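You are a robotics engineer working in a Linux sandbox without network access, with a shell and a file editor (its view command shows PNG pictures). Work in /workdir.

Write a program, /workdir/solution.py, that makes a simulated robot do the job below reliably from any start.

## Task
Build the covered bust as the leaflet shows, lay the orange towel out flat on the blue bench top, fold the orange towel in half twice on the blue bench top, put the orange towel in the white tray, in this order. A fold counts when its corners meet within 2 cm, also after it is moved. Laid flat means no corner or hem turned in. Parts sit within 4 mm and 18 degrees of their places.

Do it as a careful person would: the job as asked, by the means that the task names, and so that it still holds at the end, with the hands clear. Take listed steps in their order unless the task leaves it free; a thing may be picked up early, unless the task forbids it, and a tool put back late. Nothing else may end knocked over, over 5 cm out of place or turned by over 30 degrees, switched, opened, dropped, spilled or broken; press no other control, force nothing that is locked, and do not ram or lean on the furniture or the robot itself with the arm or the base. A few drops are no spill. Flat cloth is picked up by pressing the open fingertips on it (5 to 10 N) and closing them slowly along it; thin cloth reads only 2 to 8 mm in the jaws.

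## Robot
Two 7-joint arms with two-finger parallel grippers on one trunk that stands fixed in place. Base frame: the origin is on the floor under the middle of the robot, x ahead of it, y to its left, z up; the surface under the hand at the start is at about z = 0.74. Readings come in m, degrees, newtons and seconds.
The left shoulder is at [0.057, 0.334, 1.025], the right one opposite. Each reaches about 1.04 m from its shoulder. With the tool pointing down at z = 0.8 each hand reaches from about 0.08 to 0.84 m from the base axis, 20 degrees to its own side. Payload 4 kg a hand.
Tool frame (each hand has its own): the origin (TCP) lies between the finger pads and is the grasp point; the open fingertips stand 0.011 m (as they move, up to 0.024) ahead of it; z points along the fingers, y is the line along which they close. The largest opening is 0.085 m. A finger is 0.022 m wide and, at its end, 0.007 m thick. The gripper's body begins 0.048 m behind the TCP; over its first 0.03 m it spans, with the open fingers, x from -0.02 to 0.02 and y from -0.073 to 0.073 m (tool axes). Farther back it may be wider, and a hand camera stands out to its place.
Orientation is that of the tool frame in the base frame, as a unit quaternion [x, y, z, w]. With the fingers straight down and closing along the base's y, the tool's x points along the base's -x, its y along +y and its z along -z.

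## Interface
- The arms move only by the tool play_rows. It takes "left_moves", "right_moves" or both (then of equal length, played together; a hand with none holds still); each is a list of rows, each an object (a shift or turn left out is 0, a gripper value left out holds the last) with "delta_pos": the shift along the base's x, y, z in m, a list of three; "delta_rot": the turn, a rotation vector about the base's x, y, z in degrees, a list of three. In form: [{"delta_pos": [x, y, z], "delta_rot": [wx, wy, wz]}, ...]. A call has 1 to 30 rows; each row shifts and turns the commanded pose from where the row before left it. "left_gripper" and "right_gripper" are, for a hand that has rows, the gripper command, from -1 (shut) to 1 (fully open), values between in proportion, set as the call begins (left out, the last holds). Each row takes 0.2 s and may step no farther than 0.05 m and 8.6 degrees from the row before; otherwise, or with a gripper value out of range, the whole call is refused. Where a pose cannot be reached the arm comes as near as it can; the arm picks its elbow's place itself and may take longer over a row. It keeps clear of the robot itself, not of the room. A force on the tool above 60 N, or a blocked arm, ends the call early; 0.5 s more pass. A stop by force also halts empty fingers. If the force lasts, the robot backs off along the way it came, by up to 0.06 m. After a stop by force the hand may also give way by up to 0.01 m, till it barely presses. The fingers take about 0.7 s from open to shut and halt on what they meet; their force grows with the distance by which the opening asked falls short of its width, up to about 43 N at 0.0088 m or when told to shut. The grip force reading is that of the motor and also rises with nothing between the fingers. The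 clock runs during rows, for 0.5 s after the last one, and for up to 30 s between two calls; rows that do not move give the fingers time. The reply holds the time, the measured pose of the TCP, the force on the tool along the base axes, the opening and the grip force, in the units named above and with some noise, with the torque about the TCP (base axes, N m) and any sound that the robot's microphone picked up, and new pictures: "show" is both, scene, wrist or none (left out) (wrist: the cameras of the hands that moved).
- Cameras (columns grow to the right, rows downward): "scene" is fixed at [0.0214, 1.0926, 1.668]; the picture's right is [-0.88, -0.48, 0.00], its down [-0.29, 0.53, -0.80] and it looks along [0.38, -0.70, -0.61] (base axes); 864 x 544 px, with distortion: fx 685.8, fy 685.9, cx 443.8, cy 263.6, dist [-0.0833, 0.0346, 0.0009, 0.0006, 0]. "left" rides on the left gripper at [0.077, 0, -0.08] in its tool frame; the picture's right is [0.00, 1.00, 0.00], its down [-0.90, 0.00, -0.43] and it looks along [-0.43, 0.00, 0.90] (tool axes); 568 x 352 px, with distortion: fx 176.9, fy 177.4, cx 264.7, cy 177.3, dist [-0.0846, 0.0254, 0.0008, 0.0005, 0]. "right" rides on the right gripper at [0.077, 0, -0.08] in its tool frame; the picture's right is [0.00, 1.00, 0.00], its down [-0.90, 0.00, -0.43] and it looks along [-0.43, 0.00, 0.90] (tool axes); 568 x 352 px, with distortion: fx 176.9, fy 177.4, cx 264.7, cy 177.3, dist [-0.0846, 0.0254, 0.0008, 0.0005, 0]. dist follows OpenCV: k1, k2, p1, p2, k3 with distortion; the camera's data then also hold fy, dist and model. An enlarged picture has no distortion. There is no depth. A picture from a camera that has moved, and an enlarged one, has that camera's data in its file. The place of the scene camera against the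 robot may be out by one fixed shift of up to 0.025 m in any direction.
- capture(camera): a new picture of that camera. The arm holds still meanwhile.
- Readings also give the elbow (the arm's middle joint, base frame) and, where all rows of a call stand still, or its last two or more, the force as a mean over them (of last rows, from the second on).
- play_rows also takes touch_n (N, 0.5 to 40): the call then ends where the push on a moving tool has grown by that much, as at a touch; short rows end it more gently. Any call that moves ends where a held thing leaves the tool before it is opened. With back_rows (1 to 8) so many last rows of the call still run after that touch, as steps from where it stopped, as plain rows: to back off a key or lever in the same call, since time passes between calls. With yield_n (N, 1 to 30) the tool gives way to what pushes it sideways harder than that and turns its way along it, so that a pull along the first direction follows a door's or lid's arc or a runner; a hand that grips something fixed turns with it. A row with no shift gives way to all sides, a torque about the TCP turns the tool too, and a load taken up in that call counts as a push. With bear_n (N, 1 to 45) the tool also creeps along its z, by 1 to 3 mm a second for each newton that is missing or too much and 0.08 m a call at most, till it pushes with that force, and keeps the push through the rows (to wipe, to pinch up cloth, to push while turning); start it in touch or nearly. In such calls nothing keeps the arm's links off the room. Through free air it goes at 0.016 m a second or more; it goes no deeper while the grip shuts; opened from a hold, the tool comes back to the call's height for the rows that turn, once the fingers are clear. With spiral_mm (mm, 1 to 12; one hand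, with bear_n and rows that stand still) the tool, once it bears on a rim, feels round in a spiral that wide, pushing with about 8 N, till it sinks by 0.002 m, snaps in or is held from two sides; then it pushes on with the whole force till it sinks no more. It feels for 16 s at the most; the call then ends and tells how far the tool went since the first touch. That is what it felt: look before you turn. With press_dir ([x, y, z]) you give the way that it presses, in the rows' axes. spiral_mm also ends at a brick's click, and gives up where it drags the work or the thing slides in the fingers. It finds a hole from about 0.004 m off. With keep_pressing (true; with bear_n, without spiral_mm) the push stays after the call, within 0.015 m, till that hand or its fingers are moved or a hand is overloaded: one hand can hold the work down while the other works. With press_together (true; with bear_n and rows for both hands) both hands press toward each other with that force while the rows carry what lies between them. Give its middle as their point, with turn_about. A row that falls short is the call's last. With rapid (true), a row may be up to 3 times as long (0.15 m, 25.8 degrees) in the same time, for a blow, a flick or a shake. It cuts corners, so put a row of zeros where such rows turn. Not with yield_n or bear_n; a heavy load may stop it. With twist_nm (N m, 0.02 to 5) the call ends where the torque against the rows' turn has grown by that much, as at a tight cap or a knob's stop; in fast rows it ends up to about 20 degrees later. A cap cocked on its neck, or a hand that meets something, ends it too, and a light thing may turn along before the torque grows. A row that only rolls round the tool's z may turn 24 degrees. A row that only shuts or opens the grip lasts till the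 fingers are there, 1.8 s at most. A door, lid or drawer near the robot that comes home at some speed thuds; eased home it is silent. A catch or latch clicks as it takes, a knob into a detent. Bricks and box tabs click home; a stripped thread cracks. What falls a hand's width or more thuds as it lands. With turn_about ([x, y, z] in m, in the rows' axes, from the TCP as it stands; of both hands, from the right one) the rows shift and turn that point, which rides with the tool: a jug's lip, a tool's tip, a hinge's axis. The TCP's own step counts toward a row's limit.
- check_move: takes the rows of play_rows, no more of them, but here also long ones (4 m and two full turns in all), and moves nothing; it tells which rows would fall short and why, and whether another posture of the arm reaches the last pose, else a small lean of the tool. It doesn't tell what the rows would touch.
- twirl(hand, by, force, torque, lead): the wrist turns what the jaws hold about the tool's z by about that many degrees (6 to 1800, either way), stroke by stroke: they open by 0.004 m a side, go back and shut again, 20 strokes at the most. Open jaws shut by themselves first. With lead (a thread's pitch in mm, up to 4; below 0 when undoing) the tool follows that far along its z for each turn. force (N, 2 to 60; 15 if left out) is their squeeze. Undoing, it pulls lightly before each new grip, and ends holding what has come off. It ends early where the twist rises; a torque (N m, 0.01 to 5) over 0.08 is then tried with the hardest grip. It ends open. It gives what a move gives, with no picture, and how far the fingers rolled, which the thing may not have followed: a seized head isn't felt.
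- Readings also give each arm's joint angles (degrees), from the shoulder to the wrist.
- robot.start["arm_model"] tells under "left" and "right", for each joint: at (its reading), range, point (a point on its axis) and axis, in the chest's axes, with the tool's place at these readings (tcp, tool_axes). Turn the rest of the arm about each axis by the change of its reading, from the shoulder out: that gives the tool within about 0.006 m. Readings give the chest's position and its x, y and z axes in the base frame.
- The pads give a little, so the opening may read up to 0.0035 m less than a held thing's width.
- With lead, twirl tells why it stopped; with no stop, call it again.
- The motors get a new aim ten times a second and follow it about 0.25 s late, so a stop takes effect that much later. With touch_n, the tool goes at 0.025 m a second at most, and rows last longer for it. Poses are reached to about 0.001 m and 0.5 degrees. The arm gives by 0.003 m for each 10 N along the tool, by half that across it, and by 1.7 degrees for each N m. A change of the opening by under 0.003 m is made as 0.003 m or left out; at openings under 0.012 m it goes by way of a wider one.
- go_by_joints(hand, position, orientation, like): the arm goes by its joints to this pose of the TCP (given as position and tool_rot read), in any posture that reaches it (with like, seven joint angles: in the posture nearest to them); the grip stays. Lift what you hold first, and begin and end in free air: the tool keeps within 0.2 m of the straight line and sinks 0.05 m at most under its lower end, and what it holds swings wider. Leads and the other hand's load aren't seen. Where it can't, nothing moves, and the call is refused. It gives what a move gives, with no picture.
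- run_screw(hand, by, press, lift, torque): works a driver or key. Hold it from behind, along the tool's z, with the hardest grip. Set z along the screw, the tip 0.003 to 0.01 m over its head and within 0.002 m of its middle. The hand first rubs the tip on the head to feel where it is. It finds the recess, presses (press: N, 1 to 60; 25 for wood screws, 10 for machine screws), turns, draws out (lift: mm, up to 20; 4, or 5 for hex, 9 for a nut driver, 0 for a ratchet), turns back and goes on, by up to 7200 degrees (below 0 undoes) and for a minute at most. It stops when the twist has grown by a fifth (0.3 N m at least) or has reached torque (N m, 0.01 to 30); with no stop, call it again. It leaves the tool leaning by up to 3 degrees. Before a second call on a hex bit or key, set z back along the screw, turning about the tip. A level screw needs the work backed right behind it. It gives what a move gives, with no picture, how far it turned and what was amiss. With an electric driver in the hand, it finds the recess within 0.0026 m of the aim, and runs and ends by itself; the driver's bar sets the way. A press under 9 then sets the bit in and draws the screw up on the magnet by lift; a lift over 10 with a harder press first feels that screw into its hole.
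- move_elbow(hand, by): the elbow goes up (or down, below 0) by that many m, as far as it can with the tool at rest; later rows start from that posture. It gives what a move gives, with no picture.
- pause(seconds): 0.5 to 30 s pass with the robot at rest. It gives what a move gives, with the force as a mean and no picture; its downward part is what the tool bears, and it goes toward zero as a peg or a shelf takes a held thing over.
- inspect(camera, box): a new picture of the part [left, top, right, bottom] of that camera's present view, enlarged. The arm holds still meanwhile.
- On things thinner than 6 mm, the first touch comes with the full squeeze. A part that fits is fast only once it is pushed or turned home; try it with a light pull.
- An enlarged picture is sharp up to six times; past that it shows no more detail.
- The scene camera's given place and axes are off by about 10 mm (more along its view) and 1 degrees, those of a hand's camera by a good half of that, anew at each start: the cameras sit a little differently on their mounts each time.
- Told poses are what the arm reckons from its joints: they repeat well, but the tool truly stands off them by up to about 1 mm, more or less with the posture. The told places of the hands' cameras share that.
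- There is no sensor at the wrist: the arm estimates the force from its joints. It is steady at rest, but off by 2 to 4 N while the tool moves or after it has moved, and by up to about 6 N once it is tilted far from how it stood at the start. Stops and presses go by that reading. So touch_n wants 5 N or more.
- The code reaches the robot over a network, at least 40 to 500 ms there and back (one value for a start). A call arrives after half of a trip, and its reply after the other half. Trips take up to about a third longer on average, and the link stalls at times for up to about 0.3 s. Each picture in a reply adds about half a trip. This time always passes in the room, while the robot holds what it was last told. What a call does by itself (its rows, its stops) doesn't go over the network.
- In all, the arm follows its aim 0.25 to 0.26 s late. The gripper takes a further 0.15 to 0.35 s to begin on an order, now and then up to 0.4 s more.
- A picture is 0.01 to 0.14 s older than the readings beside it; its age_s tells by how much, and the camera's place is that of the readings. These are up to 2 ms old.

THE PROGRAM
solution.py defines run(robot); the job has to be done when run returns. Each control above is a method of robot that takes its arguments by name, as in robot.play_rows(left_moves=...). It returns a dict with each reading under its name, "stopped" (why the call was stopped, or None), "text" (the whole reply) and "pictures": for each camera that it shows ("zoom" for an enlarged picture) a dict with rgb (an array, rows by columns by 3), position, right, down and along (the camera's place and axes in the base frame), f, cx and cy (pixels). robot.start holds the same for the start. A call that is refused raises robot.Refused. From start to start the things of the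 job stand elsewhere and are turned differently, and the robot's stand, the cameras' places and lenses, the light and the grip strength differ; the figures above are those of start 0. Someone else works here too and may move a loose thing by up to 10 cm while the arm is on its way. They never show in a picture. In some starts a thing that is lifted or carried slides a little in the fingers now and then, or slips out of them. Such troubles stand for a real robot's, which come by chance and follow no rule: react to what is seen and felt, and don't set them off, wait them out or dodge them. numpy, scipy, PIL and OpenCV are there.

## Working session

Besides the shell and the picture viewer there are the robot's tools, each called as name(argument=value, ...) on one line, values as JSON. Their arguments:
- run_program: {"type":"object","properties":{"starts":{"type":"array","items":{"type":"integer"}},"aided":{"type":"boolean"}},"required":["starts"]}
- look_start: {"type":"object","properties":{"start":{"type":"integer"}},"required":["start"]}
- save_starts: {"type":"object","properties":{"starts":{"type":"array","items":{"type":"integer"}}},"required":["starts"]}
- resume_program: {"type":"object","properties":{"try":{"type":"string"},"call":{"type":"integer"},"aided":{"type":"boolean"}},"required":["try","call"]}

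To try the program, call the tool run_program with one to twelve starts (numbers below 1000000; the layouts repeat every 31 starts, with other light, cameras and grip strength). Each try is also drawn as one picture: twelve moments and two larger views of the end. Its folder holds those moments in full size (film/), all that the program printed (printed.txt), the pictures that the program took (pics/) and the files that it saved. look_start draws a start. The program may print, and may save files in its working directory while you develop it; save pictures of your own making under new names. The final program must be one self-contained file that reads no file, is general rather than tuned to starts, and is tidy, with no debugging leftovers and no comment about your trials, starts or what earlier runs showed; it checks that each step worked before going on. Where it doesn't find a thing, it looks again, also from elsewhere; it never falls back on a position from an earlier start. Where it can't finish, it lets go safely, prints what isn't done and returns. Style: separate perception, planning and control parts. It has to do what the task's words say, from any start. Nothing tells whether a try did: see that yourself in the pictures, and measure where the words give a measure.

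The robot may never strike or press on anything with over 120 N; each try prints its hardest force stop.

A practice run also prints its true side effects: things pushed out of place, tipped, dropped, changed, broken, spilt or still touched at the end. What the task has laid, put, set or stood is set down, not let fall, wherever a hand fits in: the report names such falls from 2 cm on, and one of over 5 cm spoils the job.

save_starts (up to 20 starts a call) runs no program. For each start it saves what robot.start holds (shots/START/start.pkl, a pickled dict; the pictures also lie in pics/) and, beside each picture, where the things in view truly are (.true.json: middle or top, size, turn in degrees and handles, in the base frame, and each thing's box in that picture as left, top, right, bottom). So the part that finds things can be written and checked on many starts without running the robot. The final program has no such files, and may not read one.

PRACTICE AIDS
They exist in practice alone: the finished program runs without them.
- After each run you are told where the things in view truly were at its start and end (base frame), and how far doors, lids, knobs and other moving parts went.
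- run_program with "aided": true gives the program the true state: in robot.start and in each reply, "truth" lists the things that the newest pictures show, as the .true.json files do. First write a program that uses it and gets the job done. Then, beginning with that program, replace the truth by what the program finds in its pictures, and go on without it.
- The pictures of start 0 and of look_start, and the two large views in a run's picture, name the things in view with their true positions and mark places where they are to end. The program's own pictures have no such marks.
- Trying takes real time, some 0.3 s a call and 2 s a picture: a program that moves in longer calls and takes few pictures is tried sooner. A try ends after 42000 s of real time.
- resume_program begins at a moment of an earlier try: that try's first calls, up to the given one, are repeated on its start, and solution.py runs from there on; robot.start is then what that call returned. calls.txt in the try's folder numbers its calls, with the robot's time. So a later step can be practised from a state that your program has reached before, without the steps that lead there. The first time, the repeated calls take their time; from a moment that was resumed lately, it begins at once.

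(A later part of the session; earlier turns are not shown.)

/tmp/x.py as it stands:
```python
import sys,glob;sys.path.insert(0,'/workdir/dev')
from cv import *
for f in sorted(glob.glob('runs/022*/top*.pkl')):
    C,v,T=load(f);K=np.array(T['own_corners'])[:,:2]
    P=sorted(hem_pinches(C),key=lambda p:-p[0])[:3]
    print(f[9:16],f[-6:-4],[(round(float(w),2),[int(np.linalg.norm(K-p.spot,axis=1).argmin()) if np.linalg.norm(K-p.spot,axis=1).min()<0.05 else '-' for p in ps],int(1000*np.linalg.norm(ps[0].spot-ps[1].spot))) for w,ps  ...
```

```bash
cd /workdir; cat src/60_bust.py
```

```text
# ======================================================================================
# Job: the bust
# ======================================================================================


class Bust:
    """Builds the bust on its stand with the left hand and covers it."""

    hand = "left"
    order = (*PARTS, COVER)

    def __init__(self, place):
        self.place, self.arms, self.poses = place, place.arms, place.poses
        self.nose_seen = False

    def build(self):
        built = self.place.built
        for _ in range(16):
            goal = self.check_stand()
            if len(built) == len(self.order):
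                return
            self.add(self.order[len(built)], goal)
        raise Trouble(f"the {self.order[min(len(built), 3)].name} could not be put in its place")

    def sight(self, thing):
        """Look at the thing from above, and more widely if it is not at its last place. Returns the view, or None."""
        near = {STAND: 0.1, COVER: 0.14}.get(thing, 0.06)
        for radius in (near, near + 0.12, near) if self.poses[thing] is not None else ():
            view = self.place.view_of(self.hand, self.poses[thing], radius, 0.36 if thing is COVER else 0.3)
            others = [pose for other, pose in self.poses.items()
                      if other in PARTS and other not in (thing, *self.place.built) and pose is not None]
            pose = find([view], thing, taken=others)
            debug('sight', thing, pose)
            if pose is not None:
                moved = np.linalg.norm(pose[:2] - self.poses[thing][:2])
                self.poses[thing] = pose if thing is not STAND else np.r_[pose[:2], self.poses[thing][2]]
                if moved < 0.03:
                    return view
            elif radius > near:
                break
        return None

    def locate(self, thing):
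        """Find the thing wherever it is, and stand it up if it has fallen over. Returns a view of it."""
        view = self.sight(thing)
        for _ in range(3):
            if view is None:
                self.place.survey(SURVEY[1:4])
                view = self.sight(thing)
            if view is None and thing in PARTS:
                self.poses[thing] = None
                self.stand_up(thing)
                view = self.sight(thing)
        if view is None:
            raise Trouble(f"the {thing.name} was not found upright")
        return view

    def covered(self):
        """Whether the cover shows on the stand."""
        view = self.place.view_of(self.hand, self.poses[STAND], 0.14, 0.4)
        debug('cover check', COVER, find([view], COVER, 0.014), 0.014)
        return not gone(view, COVER, *seat_pose(COVER, self.poses[STAND]))

    def check_stand(self):
        """Look at the stand and at what was last put on it. Returns the pose that the next thing is to have."""
        built = self.place.built
        if COVER in built:
            if self.covered():
                return None
            built.remove(COVER)
        view = self.locate(STAND)
        nose = nose_heading(view, self.poses[STAND])
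        if nose is not None and not (self.nose_seen and abs(wrap(nose - self.poses[STAND][2])) < 3):
            self.poses[STAND][2], self.nose_seen = nose, True
        debug(f'nose {nose}')
        if not self.nose_seen:
            raise Trouble("the lettering of the stand was not found")
        while built and not self.shows_seated(view, built[-1]):
            view = self.place.view_of(self.hand, self.poses[STAND], 0.07, 0.25, (-0.04, 0))
            if not self.shows_seated(view, built[-1]):
                self.poses[built.pop()] = None
        thing = self.order[len(built)]
        goal, level = seat_pose(thing, self.poses[STAND])
        peg = None if thing is COVER else find_peg(view, goal, level + HOLDS[thing].peg)
        debug(f'peg {None if peg is None else 1000 * (peg - goal[:2])}')
        return goal if peg is None else np.r_[peg, goal[2]]

    def shows_seated(self, view, part):
        pose, level = seat_pose(part, self.poses[STAND])
        inside = silhouette(view, part, pose, level, 0.003)
        share = (mask_of(view, part)[::3, ::3] & inside).sum() / max(inside.sum(), 1)
        debug(f'seated {part.name} {share:.2f}')
        return share > 0.7

    def add(self, thing, goal):
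        """One try at taking the thing and setting it in its place."""
        arms, hand, place, hold = self.arms, self.hand, self.place, HOLDS[thing]
        rise, level = 0.16 if thing is COVER else hold.peg + 0.03, hold.seat[1]
        self.locate(thing)
        grasp, goal, gap = choose_grasp(hand, thing, self.poses[thing], goal, level, rise, place.obstacles(thing, *place.built))
        debug(f'grasp {grasp} gap {gap:.3f}')
        if gap < 0.002:
            self.make_room(thing)
            return
        position, attitude = hand_on(hand, thing, grasp, goal, level) if self.pick(thing, grasp) else (None, None)
        if position is None:
            return
        if (self.carry(thing, (position + rise * UP, attitude))
                and not gone(arms.look(hand, at_height(self.poses[STAND], 0.02), 0.09), STAND, self.poses[STAND])
                and self.insert(thing, position)):
            self.let_go(thing)
            debug('released', thing, goal, level)
            place.built.append(thing)
        elif self.holds(thing):
            if np.linalg.norm((arms.position(hand) - position)[:2]) < 0.02:
                arms.go(hand, np.r_[arms.position(hand)[:2], position[2] + rise], step=0.01)
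            self.put_down(thing, grasp, self.poses[thing])
        else:
            debug('LOST')
            arms.go(hand, at_height(arms.position(hand), max(0.24, arms.position(hand)[2] - BENCH_Z)), opening=FULL_OPENING)

    def holds(self, thing):
        return abs(self.arms.width(self.hand) - HOLDS[thing].width) < 0.006

    def pick(self, thing, grasp):
        """Close the hand on the upright thing. False if it is not where it was seen."""
        arms, hand, hold = self.arms, self.hand, HOLDS[thing]
        position, attitude = hand_on(hand, thing, grasp, self.poses[thing])
        above = (0.04 if thing is COVER else thing.height + 0.045 - hold.point[2]) * UP
        if not self.place.travel(hand, (position + above, attitude), opening=hold.opening):
            arms.go_home()
            return False
        if gone(arms.look(hand, position, 0.06), thing, self.poses[thing]):
            debug('gone')
            return False
        if arms.follow({hand: [(position + 0.6 * above, attitude), (position, attitude)]}, step=0.01, touch_n=10):
            arms.grip([hand], hold.width + 0.003, rest=2)
            arms.grip([hand], 0, rest=3)
            debug('gripped')
            if self.holds(thing):
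                return True
        self.let_go(thing)
        return False

    def carry(self, thing, goal):
        arms, hand, balls = self.arms, self.hand, thing.solid.balls
        turn = Rotation.from_euler("z", self.poses[thing][2], degrees=True)
        load = np.c_[(arms.rotation(hand).inv() * turn).apply(balls[:, :3] - HOLDS[thing].point), balls[:, 3] + 0.002]
        arrived = self.place.travel(hand, goal, thing, load, step=0.025, turn=6)
        debug(f'carried {arrived}')
        return arrived and self.holds(thing)

    def insert(self, thing, seat):
        """Feel for the seat with the held thing, straight down so as not to tip it, and press it home.

        The thing may have slid in the fingers, so a stop well below another one also counts as the seat.
        """
        arms, hand, depth = self.arms, self.hand, HOLDS[thing].peg
        if not arms.go(hand, seat + (depth + 0.025) * UP, step=0.005, touch_n=8):
            arms.shift(hand, 0.02 * UP)
            return False
        stops, offsets = [], list(turned(probe_offsets(), arms.yaw[hand]))
        while offsets and self.holds(thing):
            spot = seat[:2] + offsets.pop(0)
            highest = max([height for height, _ in stops], default=depth)
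            arms.go(hand, np.r_[spot, arms.position(hand)[2]], rest=1)
            arms.go(hand, np.r_[spot, seat[2] - 0.001], step=0.002, touch_n=7)
            debug(f'probe {(spot - seat[:2]) * 1000} {1000 * (arms.position(hand) - seat)}')
            for force, sunk in ((15, 0.001), (22, 0.003)) if thing in PARTS else ():
                if arms.position(hand)[2] < seat[2] + highest - sunk:
                    arms.grip([hand], 0, rest=6, bear_n=force, press_dir=DOWN)
                    debug(f'pressed {1000 * (arms.position(hand) - seat)}')
            height = arms.position(hand)[2] - seat[2]
            if height < max(0.5 * depth, highest - 0.7 * depth):
                return height > -0.012 and self.holds(thing)
            stops.append((height, spot - seat[:2]))
            lowest, offset = min(stops, key=lambda stop: stop[0])
            if lowest < height - 0.7 * depth and len(stops) < 30:
                offsets.insert(0, offset)
            arms.go(hand, np.r_[spot, seat[2] + height + depth + 0.003], step=0.01)
        return False

    def let_go(self, thing):
        self.arms.grip([self.hand], HOLDS[thing].opening, rest=4)
        self.arms.shift(self.hand, 0.06 * UP, step=0.02)

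    def put_down(self, thing, grasp, pose):
        """Stand the held thing on the bench."""
        position, attitude = hand_on(self.hand, thing, grasp, pose)
        self.carry(thing, (position + 0.04 * UP, attitude))
        self.arms.go(self.hand, position - 0.004 * UP, attitude, step=0.003, touch_n=7)
        self.let_go(thing)
        self.poses[thing] = pose

    def make_room(self, thing):
        """Move away the loose thing that stands nearest to this one, or else this one itself."""
        place = self.place
        loose = [other for other in self.order if other not in place.built and self.poses[other] is not None]
        loose.sort(key=lambda other: (other is thing, np.linalg.norm(self.poses[other][:2] - self.poses[thing][:2])))
        for other in loose:
            self.locate(other)
            pose, columns = self.poses[other], place.obstacles(other)
            spot = free_spots(place.plan, place.obstacles())[0]
            grasp, goal, gap = choose_grasp(self.hand, other, pose, np.r_[spot, pose[2]], 0.0, 0.03, columns)
            if gap > 0.002 and self.pick(other, grasp):
                self.put_down(other, grasp, goal)
                return

    def stand_up(self, part):
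        """One try at finding a fallen part and standing it up."""
        arms, hand, place = self.arms, self.hand, self.place
        for spot in sorted(place.plan.patches(part.material), key=lambda spot: np.linalg.norm(spot - [0.5, 0.25]))[:4]:
            if not reachable(hand, *leaned_to_reach(hand, at_height(spot, 0.1), np.array([120.0, 0, 0]))):
                continue
            views = [place.view_of(hand, spot, 0.07, 0.24, 0.13 * direction(angle)) for angle in (90, 180, 270)]
            fallen = find_fallen(views + [place.view_of(hand, spot, 0.07)], part, spot)
            debug(f'fallen {spot * 1000} {None if fallen is None else (fallen[0].apply(UP) * 100, fallen[1] * 1000)}', part, np.r_[spot, 0])
            if fallen is None:
                continue
            columns = place.obstacles(part)
            free = free_spots(place.plan, columns)[0]
            moves = righting_moves(hand, part, *fallen, free, columns)
            for taking, setting, width in islice(moves, 25):
                back = [end[0] - 0.06 * tool_rotation(end[1]).apply(UP) for end in (taking, setting)]
                high = [(at_height(end[0], 0.14), end[1]) for end in (taking, setting)]
                if arms.can_follow({hand: [high[0], taking, *high, setting]}):
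                    break
            else:
                continue
            debug(f'righting {taking} {setting} {width}')
            if not (place.travel(hand, (back[0], taking[1]), opening=width + 0.018) or arms.go(hand, back[0], taking[1])):
                return
            arms.go(hand, *taking, step=0.008, touch_n=10)
            arms.grip([hand], width + 0.003, rest=2)
            arms.grip([hand], 0, rest=3)
            debug('righting grip')
            if arms.width(hand) > width / 2:
                arms.shift(hand, 0.06 * UP, step=0.02)
                load = np.array([[0, 0, 0.01, 0.06]])
                if place.travel(hand, (setting[0] + 0.025 * UP, setting[1]), part, load, step=0.025, turn=6):
                    arms.go(hand, setting[0] - 0.004 * UP, step=0.004, touch_n=6)
            debug(f'righting set {1000 * (arms.position(hand) - setting[0])}')
            arms.grip([hand], min(width + 0.03, FULL_OPENING), rest=4)
            arms.shift(hand, -0.07 * arms.rotation(hand).apply(UP), step=0.015)
            self.poses[part] = np.r_[free, 0]
            return
```

```bash
cd /workdir; cat dev/dbg.py dev/x.py dev/e11.py dev/d1.py; cat runs/057_start3/log.txt | cut -c1-220 | head -80
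```

```text
import pickle,time
TRUTH={};G={};LOG=open('log.txt','w',buffering=1)
def log(*a): print(*a,file=LOG)
np.set_printoptions(precision=1,suppress=True,linewidth=200)
class Spy:
    """dev wrapper: keeps truth, prints stops"""
    def __init__(s,r):
        s._r=r;s.Refused=r.Refused;s.start=dict(r.start);s.note(r.start);s.n=0;s.last=r.start
        if 'left_position' not in s.start or not {'left','right','scene'}<=set(s.start.get('pictures') or {}):
            pics={h:s.note(r.capture(camera=h))['pictures'][h] for h in('left','right','scene')}
            s.start=dict(r.pause(seconds=0.5));s.start['pictures']=pics;s.n=4
        G['spy']=s
    def note(s,r):
        for t in r.get('truth') or []: TRUTH[t['name']+('_top' if 'top' in t else '')]=t
        if 'left_position' in r: s.last=r
        if r.get('stopped'): log('  STOP',r['time_s'],r['stopped'].split('; the comm')[0])
        return r
    def __getattr__(s,n):
        f=getattr(s._r,n)
        def call(**k):
            s.n+=1;return s.note(f(**k))
        return call
def st(A,h):
    r=A.reading;return f"t={r['time_s']} p={r[h+'_position']} F={r[h+'_force']} w={r[h+'_width']} ff={r[h+'_finger_force']}"
def tw():
    t=TRUTH['orange towel'];c=np.array(t['own_corners']);d=np.linalg.norm(c[:,None]-c,axis=2)*1000;return f"{np.round(1000*(c-[0,0,.74])).astype(int).tolist()} open {t['lies_open']} top {1000*(t['top_z']-.74):.0f}"+(f" SPREAD {d.max():.0f}" if d.max()<80 else f" PAIRS {np.sort(d,1)[:,1].max():.0f}" if np.sort(d,1)[:,1].max()<50 else '')
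NAMES={'stand':'bust stand','cover':'clear dust cover','plinth':'walnut plinth','neck':'grey bust neck','head':'grey bust head'}
def debug(msg,thing=None,pose=None,level=0.0):
    r=G['spy'].last;o=f"#{G['spy'].n} t{r['time_s']:.0f} {msg}"
    if thing is not None:
        o+=' '+thing.name
        t=TRUTH.get(NAMES[thing.name])
        if pose is None: o+=' None'
        elif t:
            y=t['yaw']+180;q=np.array(t['centre'][:2])+direction(y)*{'head':-0.0192,'neck':-0.0062}.get(thing.name,0)
            o+=f" true-est {(q-pose[:2])*1000} z {(t['foot_top_z'][0]-0.74-level)*1000:.0f} yaw {wrap(y-pose[2],thing.period or 360) if thing is not COVER else 0:.1f} tilt {t['tilt']}"
        else: o+=f" {pose*[1000,1000,1]}"
    log(o+f" | w {r['left_width']*1000:.1f} F {r['left_force']} j7 {r['left_joint angles'][6]:.0f}")
_v=[0]
def debug_view(view,cloth):
    _v[0]+=1;pickle.dump((view.picture,view.bench_tone,TRUTH['orange towel'],G['arms'].mount[min(SIDE,key=lambda h:np.linalg.norm(G['arms'].position(h)-view.origin))]),open(f'top{_v[0]:02d}.pkl','wb'))
    q,m=cloth.quadrilateral
    log(f"#{G['spy'].n} t{G['spy'].last['time_s']:.0f} VIEW{_v[0]} {tw()} area {cloth.area/.10275:.2f} whole {cloth.whole} misfit {m*1000:.0f} sides {np.linalg.norm(q-np.roll(q,1,0),axis=1)*1000}")
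def setup(robot,bust=True):
    """survey and bust, or the state that an earlier try saved"""
    import os
    S=Spy(robot);A=G['arms']=Arms(S);P=Workplace(A)
    if robot.start['time_s']>1:
        import glob
        for f in sorted(glob.glob('/workdir/runs/*/state.pkl'))[::-1]:
            d=pickle.load(open(f,'rb'))
            if np.linalg.norm(d['poses'][0][:2]-TRUTH['blue bench top_top']['top'][:2]-[-0.055,0.29])<0.004: break
        log('state',f)
        A.mount,A.bench_tone=d['mount'],d['tone'];P.plan=BenchPlan.__new__(BenchPlan);P.plan.__dict__=d['plan'];P.plan.grid=Grid((0.15, -0.95), (1.25, 0.95), 0.005)
        P.poses=dict(zip(P.poses,d['poses']));P.built=list(Bust.order);return S,A,P
    P.survey()
    if bust: Bust(P).build()
    pickle.dump(dict(mount=A.mount,tone=A.bench_tone,plan={k:v for k,v in P.plan.__dict__.items() if k not in('views','grid')},poses=list(P.poses.values())),open('state.pkl','wb'))
    log(f'#{S.n} BUST DONE');return S,A,P

_n=[0]
def save(im,tag):
    im=np.ascontiguousarray(im);cv2.putText(im,tag,(5,20),0,0.55,(255,255,0),1)
    _n[0]+=1;cv2.imwrite(f'x{_n[0]:02d}.png',im[...,::-1])
def tc():
    t=TRUTH['orange towel'];return f"{np.round(1000*(np.array(t['own_corners'])-[0,0,.74])).astype(int).tolist()} open {t['lies_open']} top {1000*(t['top_z']-.74):.0f}"
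def scene(A,tag='',p=None,r=45,h='left'):
    S=A.robot;p=A.position(h)+A.rotation(h).apply([0,0,0.02]) if p is None else p;L=S.start['pictures']['scene'];x=p-L['position']
    u=np.array([x@L['right'],x@L['down']])/(x@L['along'])*L['f']+[L['cx'],L['cy']]
    im=S.inspect(camera='scene',box=[int(max(u[0]-r,0)),int(max(u[1]-r,0)),int(min(u[0]+r,864)),int(min(u[1]+r,544))])['pictures']['zoom']['rgb']
    save(cv2.resize(np.ascontiguousarray(im[:,160:704]),(330,330),interpolation=cv2.INTER_AREA),tag);log(f'#{S.n} {tag} {tc()} w {A.width("left")*1000:.1f} {A.width("right")*1000:.1f}')
def wrist(A,h,tag,r=0.04):
    v=A.look(h,A.position(h)+A.rotation(h).apply([0,0,0.02]),r);save(cv2.resize(v.rgb[:,108:460],(330,330)),tag);log(f'#{A.robot.n} {tag} {tc()} w {A.width("left")*1000:.1f} {A.width("right")*1000:.1f}')
def lr(spots):
    s=sorted(spots,key=lambda p:-p[1]);return dict(zip(SIDE,s))
def drag(A,spots,shifts,force=5,rows=8):
    w={h:hand_over(h,spots[h],0,SIDE[h]*90) for h in spots}
    A.follow({h:[leaned_to_reach(h,*raised(w[h],0.1)),raised(w[h],0.03)] for h in w},opening=0.012)
    A.follow({h:[raised(w[h],0.006)] for h in w},step=0.012)
    A.grip(spots,0.012,rest=4,bear_n=force,press_dir=[0,0,-1])
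    A.reading=A.robot.play_rows(**{h+'_moves':[{'delta_pos':[*(np.array(shifts[h])/rows).tolist(),0]}]*rows for h in spots},bear_n=force,press_dir=[0,0,-1])
    log('dragged',[(1000*(A.position(h)-w[h][0]),A.force(h)) for h in w])
    A.follow({h:[raised(A.waypoint(h),0.05)] for h in w},step=0.02)
def corners(T):
    c=T.see();q,_=c.quadrilateral();o=q[np.argsort(q[:,0])];return c,lr(o[:2]),lr(o[2:])
def variant():
    f='/workdir/dev/variant.txt';v=int(open(f).read());open(f,'w').write(str(v+1));log('VARIANT',v);return v
def gather(A,ws,opening,force=7,steps=4):
    A.follow({h:[leaned_to_reach(h,*raised(w,0.12)),raised(w,0.04)] for h,w in ws.items()},opening=opening)
    A.follow({h:[raised(w,0.008)] for h,w in ws.items()},step=0.014)
    A.grip(ws,opening,rest=5,bear_n=force,press_dir=[0,0,-1])
    for s in range(1,steps+1): A.grip(ws,opening*(1-s/steps),rest=2,bear_n=force,press_dir=[0,0,-1])
def release(A,hs,out,opening=0.024):
    o=np.r_[out,0]
    A.follow({h:[(A.position(h)+o*opening/2,None)] for h in hs},step=0.008,opening=opening,rest=2)
    A.follow({h:[(A.position(h)+o*0.03+z*UP,None) for z in(0,0.05)] for h in hs},step=0.008)
def fold1(A,T):
    c,N,F=corners(T)
    M={h:(N[h]+F[h])/2 for h in SIDE};u=unit(M['left']-M['right']);span=np.linalg.norm(M['left']-M['right'])-0.034
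    ws={h:hand_over(h,M[h]-SIDE[h]*0.017*u,0,heading(u)-90+SIDE[h]*90) for h in SIDE}
    gather(A,ws,0.05)
    A.follow({h:[raised(ws[h],0.16)] for h in SIDE},step=0.02)
    f,m=T.site
    def play(*c,**k): return A.follow({h:[hand_over(h,np.array([f+a,m+SIDE[h]*span/2]),z,SIDE[h]*90) for a,z in c] for h in SIDE},**k)
    play((-0.045,0.16),(-0.045,0.05),step=0.02,rest=2);scene(A,'edge',r=100)
    play((0.02,0.025),(0.13,0.02),(0.16,0.008),step=0.015)
    release(A,SIDE,[1,0])
    T.near=np.array([f+0.12,m]);T.see();log(f'#{A.robot.n} FOLD1',tc())
def fold2(A,T,force=8,op=0.05):
    c,N,F=corners(T);f,m=T.site
    mid=(sum(N.values())+sum(F.values()))/4;u=unit(N['left']+F['left']-N['right']-F['right']);v=turned(u,-90)
    span=0.11;sg={'left':-1,'right':1};ws={}
    for h,s in sg.items():
        spot=mid+s*v*span/2
        ws[h]=fingertips_at(spot,unwound(h,at_height(spot,0),np.r_[heading(v)+180,v*(32 if s<0 else 0)]))
    swing=-90-heading(v)
    def turnp(sh,z,x): return {h:fingertips_at(x+turned(sg[h]*v*span/2,sh*swing),np.r_[ws[h][1][0]+sh*swing,(1-sh)*turned(ws[h][1][1:],sh*swing)+sh*np.array([0,-SIDE[h]*(24 if sg[h]<0 else 6)])],z) for h in SIDE}
    P_=[turnp(0,0.22,mid),turnp(.5,0.22,mid),turnp(1,0.22,mid)]
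    gather(A,ws,op,force);wrist(A,'left','pinched2',0.06);wrist(A,'right','pinched2',0.06)
    log(A.follow({h:[p[h] for p in P_] for h in SIDE},step=0.02,turn=6))
    def play(*c,**k): return A.follow({h:[turnp(1,z,np.array([f+a,m]))[h] for a,z in c] for h in SIDE},**k)
    scene(A,'up2',r=90,p=A.position('right')-0.1*UP)
    log(play((-0.045,0.22),(-0.045,0.06),step=0.02,rest=2));scene(A,'edge2',r=90,p=A.position('right')-0.1*UP)
    log(play((0.02,0.03),(0.19,0.025),(0.22,0.012),step=0.015));wrist(A,'right','end2',0.09)
    release(A,SIDE,[1,0],0.03);T.near=np.array([f+0.13,m]);T.see();log(f'#{A.robot.n} FOLD2',tc())
def tipoff(o): return np.interp(o,[0,0.02,0.04,0.06,0.085],[0.0238,0.0232,0.0215,0.018,0.011])
def stow(A,T,v):
    c,N,F=corners(T);f,m=T.site;h='right';tray=T.place.plan.tray
    e,near=(F['left']+F['right'])/2,(N['left']+N['right'])/2;inw=unit(near-e)
    o,leans,force=[(0.072,(4,4,5,7,10,12,12),7),(0.05,(6,7,9,13,16,16),7),(0.08,(3,3,3,3,3,3,3),10)][v];d=o-0.006
    yaw=heading(inw)%360-270;n=len(leans)-1
    def pose(k,z=0.004):
        op=o*(1-k/n);att=np.r_[yaw,leans[k]*inw];R=tool_rotation(att);y=R.apply([0,1,0]);y*=np.sign(y[:2]@inw)
        return at_height(e+d*inw,z)-y*op/2-R.apply(UP)*tipoff(op),att
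    A.follow({h:[raised(pose(0),0.12),raised(pose(0),0.04)]},opening=o);A.follow({h:[raised(pose(0),0.006)]},step=0.014)
    pr=dict(bear_n=force,press_dir=[0,0,-1]);A.grip([h],o,rest=5,**pr);log('z',1000*(A.position(h)-pose(0)[0]),A.reading['right_torque'])
    for k in range(1,n+1):
        dp=pose(k)[0]-pose(k-1)[0];dr=(tool_rotation(pose(k)[1])*tool_rotation(pose(k-1)[1]).inv()).as_rotvec(degrees=True)
        A.reading=A.robot.play_rows(right_moves=[{'delta_pos':[dp[0],dp[1],0],'delta_rot':dr.tolist()},{'delta_pos':[0,0,0]}],right_gripper=gripper_command(o*(1-k/n)),**pr)
        if k in(n//2,n): wrist(A,h,f'k{k}',0.09);log('z',1000*(A.position(h)-pose(k)[0]),A.reading['right_torque'])
    A.follow({h:[hand_over(h,e+a*inw,z,yaw) for a,z in((d+0.005,0.05),(d+0.03,0.11),(0.15,0.2))]},step=0.02);scene(A,'up3',r=90,p=A.position(h)-0.1*UP)
    def play(*c,**k): return A.follow({h:[hand_over(h,np.array([a,tray[1]+0.003]),z,-90) for a,z in c]},**k)
    L=0.1875-d;t=tray[0];play((f-0.04,0.2),(f-0.04,L-0.02),step=0.02,turn=6,rest=2);scene(A,'hang',r=90,p=A.position(h)-0.08*UP)
    play((f+0.04,0.08),(t+0.0,0.055),(t+0.095-d,0.015),step=0.012);wrist(A,h,'end3',0.09)
    A.follow({h:[(A.position(h)+[0.03,0,0],None)]},step=0.008,opening=0.06,rest=2);A.follow({h:[raised(A.waypoint(h),0.06)]},step=0.01)
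    T.near=tray[:2];T.see();log(f'#{A.robot.n} STOW',tc(),TRUTH['white tray']['centre'])
def stow2(A,T,v,crease=None):
    c,N,F=corners(T);log('STANDING',tc());f,m=T.site;h='right';tray=T.place.plan.tray
    e,near=(F['left']+F['right'])/2,(N['left']+N['right'])/2;inw=unit(near-e);yaw=heading(inw)%360-270
    log('edge',1000*e,1000*crease)
    w=hand_over(h,crease,0,yaw)
    A.follow({h:[raised(w,0.12),raised(w,0.06)]},opening=0.06);wrist(A,h,'above',0.1);A.follow({h:[raised(w,0.006)]},step=0.014)
    for o in(0.04,0.02,0): A.grip([h],o,rest=2)
    wrist(A,h,'regrasp',0.09);t=tray[0]
    if v==0:
        A.follow({h:[hand_over(h,crease+a*inw,z,yaw) for a,z in((0.005,0.05),(0.04,0.12),(0.12,0.2))]},step=0.02);scene(A,'up3',r=90,p=A.position(h)-0.1*UP)
        def play(*c,**k): return A.follow({h:[hand_over(h,np.array([a,tray[1]+0.003]),z,-90) for a,z in c]},**k)
        play((f-0.04,0.2),(f-0.04,0.12),step=0.02,turn=6,rest=2)
        play((f+0.04,0.07),(t+0.0,0.05),(t+0.075,0.015),step=0.012);out=[1,0]
    else:
        end=np.array([t,tray[1]-0.078]);L=np.linalg.norm(end-crease);way=unit(end-crease);th0=wrap(heading(-inw)-heading(way));P=[]
        for s in np.linspace(0,L,15)[1:]:
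            p=crease+way*s;th=2*np.degrees(np.arctan(np.tan(np.radians(th0/2))*np.exp(-s/0.11)))
            z=np.interp(p[1]-tray[1],[-0.078,0,0.06,0.15,0.2],[0.016,0.035,0.05,0.05,0.02])
            P.append(hand_over(h,p,z,heading(way)+th-90))
        A.follow({h:P[:8]},step=0.015);scene(A,'rim',r=90,p=A.position(h)-0.03*UP);A.follow({h:P[8:]},step=0.015);out=[0,-1]
    wrist(A,h,'end3',0.09);o=np.r_[out,0]
    A.follow({h:[(A.position(h)+o*0.008,None)]},step=0.008,opening=0.02,rest=2);A.follow({h:[(A.position(h)+o*0.012+0.03*UP,None),(A.position(h)+o*0.012+0.07*UP,None)]},step=0.01)
    T.near=tray[:2];T.see();log(f'#{A.robot.n} STOW',tc(),TRUTH['white tray']['centre'])
def single(T,c,inset,tilt,opening=0.05,bias=0.004):
    A=T.arms;h='right';site=T.site;q,_=c.quadrilateral
    along=unit(q[0]+q[3]-q[1]-q[2]);across=turned(along,-90);spot=q[2:].mean(0)-inset*across-bias*along
    yaw=unwound(h,at_height(spot,0),np.r_[heading(across)+180,0,0])[0];swing=-90-heading(across)
    T.take(c,{h:(Pinch(spot,opening=opening),fingertips_at(spot,np.r_[yaw,0,0]))});scene(A,'pinched',r=110,p=A.position(h))
    W=lambda p,z,sh,t:fingertips_at(np.array(p),np.r_[yaw+sh*swing,-t*turned(across,sh*swing)],z)
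    H=0.22+0.04*(tilt>0)
    A.follow({h:[W(spot,0.1,0,0.5*tilt),W(spot,H,0,tilt)]},step=0.02,rest=2);scene(A,'up',r=90,p=A.position(h)-0.1*UP)
    y=site.middle-(0.068-inset)*(tilt==0);f=site.front
    log(A.follow({h:[W(spot,H,0.5,tilt),W(spot,H,1,tilt),W([f-0.045,y],H,1,tilt),W([f-0.045,y],0.06,1,tilt)]},step=0.02,turn=6,rest=2));scene(A,'edge',r=90,p=A.position(h)-0.1*UP)
    log(A.follow({h:[W([f+0.02,y],0.035,1,tilt),W([f+H-0.03,y],0.025,1,tilt),W([f+H,y],0.012,1,tilt)]},step=0.015));scene(A,'laid',r=90,p=A.position(h)-[0.08,0,0])
    T.let_go([h],(1,0))
def run(robot):
    S,A,P=setup(robot);T=Towel(P);T.folds=1;v=variant()
    c=T.see()
    single(T,c,*[(0.045,0),(0.068,0),(0.014,30)][v%3])
    T.folds=2;T.near=np.array([T.site.front+0.13,T.site.middle]);T.see();save(cv2.resize(A.look('right' if T.near[1]<0 else 'left',at_height(T.near,0),0.13).rgb[:,108:460],(330,330)),'end')
def run(robot):
    S,A,P=setup(robot);A.go_home();T=Towel(P)
    try: T.fold_and_stow();log('DONE')
    except Trouble as e: log(e)
    A.go_home();log('covered',Bust(P).covered());A.go_home()
#58 t38 surveyed stand true-est [ 0.3 -0.3] z 0 yaw 90.0 tilt 0 | w 85.2 F [0.2, 2.1, 1.1] j7 90
#58 t38 surveyed plinth true-est [ 0.6 -0.1] z 0 yaw -0.2 tilt 0 | w 85.2 F [0.2, 2.1, 1.1] j7 90
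#58 t38 surveyed neck true-est [ 0.6 -0.4] z 0 yaw -3.6 tilt 0 | w 85.2 F [0.2, 2.1, 1.1] j7 90
#58 t38 surveyed head true-est [ 0.6 -0.3] z 0 yaw 0.4 tilt 0 | w 85.2 F [0.2, 2.1, 1.1] j7 90
#58 t38 surveyed cover true-est [2.  0.8] z 0 yaw 0.0 tilt 0 | w 85.2 F [0.2, 2.1, 1.1] j7 90
#60 t49 sight stand true-est [0.6 0.6] z 0 yaw 90.0 tilt 0 | w 85.2 F [-0.8, 0.0, 0.0] j7 87
#60 t49 nose 88.78056464610765 | w 85.2 F [-0.8, 0.0, 0.0] j7 87
#60 t49 peg [-0.   0.3] | w 85.2 F [-0.8, 0.0, 0.0] j7 87
#62 t52 sight plinth true-est [ 1.2 -0.6] z 0 yaw -0.2 tilt 0 | w 85.2 F [0.4, 1.5, -1.3] j7 112
#62 t52 grasp [180.  24.  -0.] gap 0.007 | w 85.2 F [0.4, 1.5, -1.3] j7 112
  STOP 59.4 stopped in row 7 (left hand): the force on the tool passed its limit at 96 N (the readings are from after the stop)
#64 t59 travel short (array([0.5, 0.4, 0.8]), array([246.2,   9.7,  22. ])) (array([0.5, 0.4, 0.9]), array([247.9,  16. ,  18.8])) [37.0, 32.2, 44.6, 119.1, -9.2, 20.4, -60.1] | w 66.5 F [0.6, -1.2, 1.8] j7 -60
#69 t76 sight stand true-est [0.6 1.1] z 0 yaw 90.0 tilt 0 | w 85.2 F [-0.1, 0.0, 0.4] j7 95
#69 t76 nose 88.84079889200417 | w 85.2 F [-0.1, 0.0, 0.4] j7 95
#69 t76 peg [0.  0.4] | w 85.2 F [-0.1, 0.0, 0.4] j7 95
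#71 t78 sight plinth true-est [ 1.2 -0.4] z 0 yaw -0.2 tilt 0 | w 85.2 F [0.8, 1.0, 1.5] j7 121
#71 t78 grasp [270.   0.  24.] gap 0.007 | w 85.2 F [0.8, 1.0, 1.5] j7 121
  STOP 85.2 stopped in row 6 (left hand): the force on the tool passed its limit at 159 N (the readings are from after the stop)
#73 t85 travel short (array([0.5, 0.4, 0.8]), array([246.2,   9.7,  22. ])) (array([0.5, 0.4, 0.9]), array([246.5,   9.5,  22.5])) [53.2, 48.5, 73.9, 114.5, -41.1, 40.2, -28.7] | w 66.0 F [1.6, 0.5, 2.3] j7 -29
#78 t99 sight stand true-est [0.8 0.8] z 0 yaw 90.0 tilt 0 | w 85.2 F [0.4, -0.1, 2.1] j7 83
#78 t99 nose 88.60749635960899 | w 85.2 F [0.4, -0.1, 2.1] j7 83
#78 t99 peg [0.2 0.3] | w 85.2 F [0.4, -0.1, 2.1] j7 83
#80 t102 sight plinth true-est [ 1.3 -0.7] z 0 yaw -0.1 tilt 0 | w 85.2 F [0.3, -0.9, 0.8] j7 108
#80 t102 grasp [180.  24.  -0.] gap 0.008 | w 85.2 F [0.3, -0.9, 0.8] j7 108
#83 t109 bare plinth 0.00 | w 66.0 F [0.3, 0.4, 2.3] j7 -76
#86 t115 gripped | w 46.1 F [1.0, 0.9, 2.7] j7 -77
#87 t120 carried True | w 46.1 F [0.0, -0.3, 2.2] j7 -105
#88 t120 bare stand 0.00 | w 46.1 F [0.0, -0.3, 2.2] j7 -105
#91 t127 probe [0. 0.] [ 0.7 -0.   0.1] | w 46.1 F [2.2, 2.0, 2.3] j7 -106
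#92 t129 pressed [ 0.8 -0.1 -0.1] | w 46.1 F [-1.2, 3.7, 12.8] j7 -107
#93 t131 pressed [ 0.9 -0.1 -0.4] | w 46.1 F [-4.6, 3.9, 21.1] j7 -107
#95 t135 released plinth true-est [ 0.  -0.7] z 0 yaw 0.2 tilt 0 | w 66.0 F [-0.7, -0.1, 1.2] j7 -106
#97 t137 sight stand true-est [ 0.5 -0.4] z 0 yaw 90.0 tilt 0 | w 84.8 F [0.1, 0.8, -0.3] j7 -102
#97 t137 nose 88.81345853571753 | w 84.8 F [0.1, 0.8, -0.3] j7 -102
#97 t137 seated plinth 1.00 | w 84.8 F [0.1, 0.8, -0.3] j7 -102
#97 t137 peg [-0.4 -1.3] | w 84.8 F [0.1, 0.8, -0.3] j7 -102
#99 t140 sight neck true-est [0.3 0.3] z 0 yaw -0.7 tilt 0 | w 84.8 F [0.8, 0.9, 2.1] j7 -95
#99 t140 grasp [180.   0.   0.] gap 0.021 | w 84.8 F [0.8, 0.9, 2.1] j7 -95
#101 t146 bare neck 0.00 | w 58.0 F [-0.1, 2.0, 1.4] j7 40
#104 t152 gripped | w 37.2 F [-0.5, 0.3, 3.5] j7 41
  STOP 153.4 stopped in row 5 (left hand): the held thing left the tool
#105 t153 travel short (array([0.7, 0.2, 0.9]), array([268.8,   0. ,   0. ])) (array([0.5, 0.3, 0.9]), array([137.5,   0.3,   0. ])) [7.5, 26.1, 3.6, 108.6, -2.2, 45.0, 39.7] | w 0.0 F [-1.1, 0.3, 1.6] j7 40
#105 t153 carried False | w 0.0 F [-1.1, 0.3, 1.6] j7 40
#105 t153 LOST | w 0.0 F [-1.1, 0.3, 1.6] j7 40
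#108 t157 sight stand true-est [-0.1  0.6] z 0 yaw 90.0 tilt 0 | w 85.2 F [0.0, -0.1, 0.1] j7 37
#108 t157 nose 89.25096939817247 | w 85.2 F [0.0, -0.1, 0.1] j7 37
#108 t157 seated plinth 1.00 | w 85.2 F [0.0, -0.1, 0.1] j7 37
#108 t157 peg [-1.1 -0.5] | w 85.2 F [0.0, -0.1, 0.1] j7 37
#110 t160 sight neck None | w 85.2 F [1.6, -0.6, 0.7] j7 50
#112 t161 sight neck None | w 85.2 F [1.6, -0.7, 0.6] j7 50
#143 t183 surveyed neck None | w 85.2 F [0.9, 0.8, 0.4] j7 90
#143 t183 surveyed head true-est [ 0.8 -0.2] z 0 yaw 0.6 tilt 0 | w 85.2 F [0.9, 0.8, 0.4] j7 90
#143 t183 surveyed cover true-est [ 0.9 -0.2] z 0 yaw 0.0 tilt 0 | w 85.2 F [0.9, 0.8, 0.4] j7 90
#151 t202 fallen [511.1 292. ] (array([69.8, 22.7, 68. ]), array([497.5, 291.4, 754.8])) neck true-est [9.6 6.7] z -2 yaw -68.0 tilt 46 | w 85.2 F [0.4, -0.3, 0.3] j7 67
#152 t202 righting (array([0.5, 0.3, 0.8]), array([10.,  0.,  0.])) (array([0.5, 0.4, 0.8]), array([74.9,  5.8, 46.8])) 0.03386176303932059 | w 85.2 F [0.4, -0.3, 0.3] j7 67
  STOP 217.5 stopped in row 8 (left hand): the force on the tool changed by as much as was asked
  STOP 220.5 stopped in row 1 (left hand): the held thing left the tool
#156 t220 righting grip | w 0.0 F [1.1, -1.9, 0.5] j7 154
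#156 t220 righting set [  42.7 -133.    38.6] | w 0.0 F [1.1, -1.9, 0.5] j7 154
#160 t227 sight neck None | w 85.2 F [0.6, -0.2, -0.2] j7 155
#162 t229 sight neck None | w 85.2 F [0.5, -0.3, -0.3] j7 155
#193 t253 surveyed neck None | w 85.2 F [1.8, 0.0, 0.0] j7 90
#193 t253 surveyed head true-est [ 0.8 -0.3] z 0 yaw 0.5 tilt 0 | w 85.2 F [1.8, 0.0, 0.0] j7 90
#193 t253 surveyed cover true-est [1.4 0.1] z 0 yaw 0.0 tilt 0 | w 85.2 F [1.8, 0.0, 0.0] j7 90
#203 t274 fallen [518.6 291.4] (array([83.6, 11.6, 53.6]), array([502.3, 293.7, 756.9])) neck true-est [11.2  5.7] z -3 yaw -79.0 tilt 57 | w 85.2 F [0.1, 0.1, 0.5] j7 65
#204 t274 righting (array([0.5, 0.3, 0.8]), array([20. , 11.3,  4.1])) (array([0.5, 0.5, 0.8]), array([208.2, -10.6,  -5.7])) 0.04595771845118979 | w 85.2 F [0.1, 0.1, 0.5] j7 65
#208 t292 righting grip | w 47.3 F [1.9, -0.1, -0.8] j7 123
  STOP 303.8 stopped in row 8 (left hand): the force on the tool changed by as much as was asked
#212 t304 righting set [0.  0.1 0.8] | w 46.7 F [0.8, 0.9, 1.0] j7 16
#216 t310 sight neck None | w 85.2 F [0.8, 1.6, 1.4] j7 -7
#218 t312 sight neck None | w 85.2 F [-0.4, 0.7, 0.4] j7 -8
#249 t338 surveyed neck None | w 85.2 F [3.1, -0.6, 0.9] j7 91
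#249 t338 surveyed head true-est [ 0.5 -0.4] z 0 yaw 0.4 tilt 0 | w 85.2 F [3.1, -0.6, 0.9] j7 91
#249 t338 surveyed cover true-est [-0.2  3.6] z 0 yaw 0.0 tilt 0 | w 85.2 F [3.1, -0.6, 0.9] j7 91
#257 t356 fallen [489.2 191.4] None neck true-est [-72.  220.7] z -19 yaw -179.0 tilt 107 | w 85.2 F [-0.6, -1.1, 0.1] j7 56
#266 t374 fallen [417.1 411.3] (array([-94.8,  12.6, -29.1]), array([441.8, 406.4, 760. ])) neck true-est [0.1 0.8] z -19 yaw -179.0 tilt 107 | w 85.2 F [-0.7, -0.6, -0.5] j7 96
#267 t374 righting (array([0.4, 0.4, 0.8]), array([170. ,  23.6,  -4.2])) (array([0.4, 0.4, 0.8]), array([193.7,  23.3,   5.7])) 0.037052294749859625 | w 85.2 F [-0.7, -0.6, -0.5] j7 96
#271 t393 righting grip | w 37.2 F [1.9, 1.5, -0.7] j7 151
  STOP 394.5 stopped in row 1 (left hand): the held thing left the tool
#273 t394 travel short (array([0.4, 0.4, 0.8]), array([193.7,  23.3,   5.7])) (array([0.4, 0.4, 0.8]), array([170. ,  23.8,  -4. ])) [-2.6, 23.6, 27.4, 140.8, -96.0, 24.7, 128.3] | w 0.0 F [1.5, 0.2, -1.3] j7 128
```

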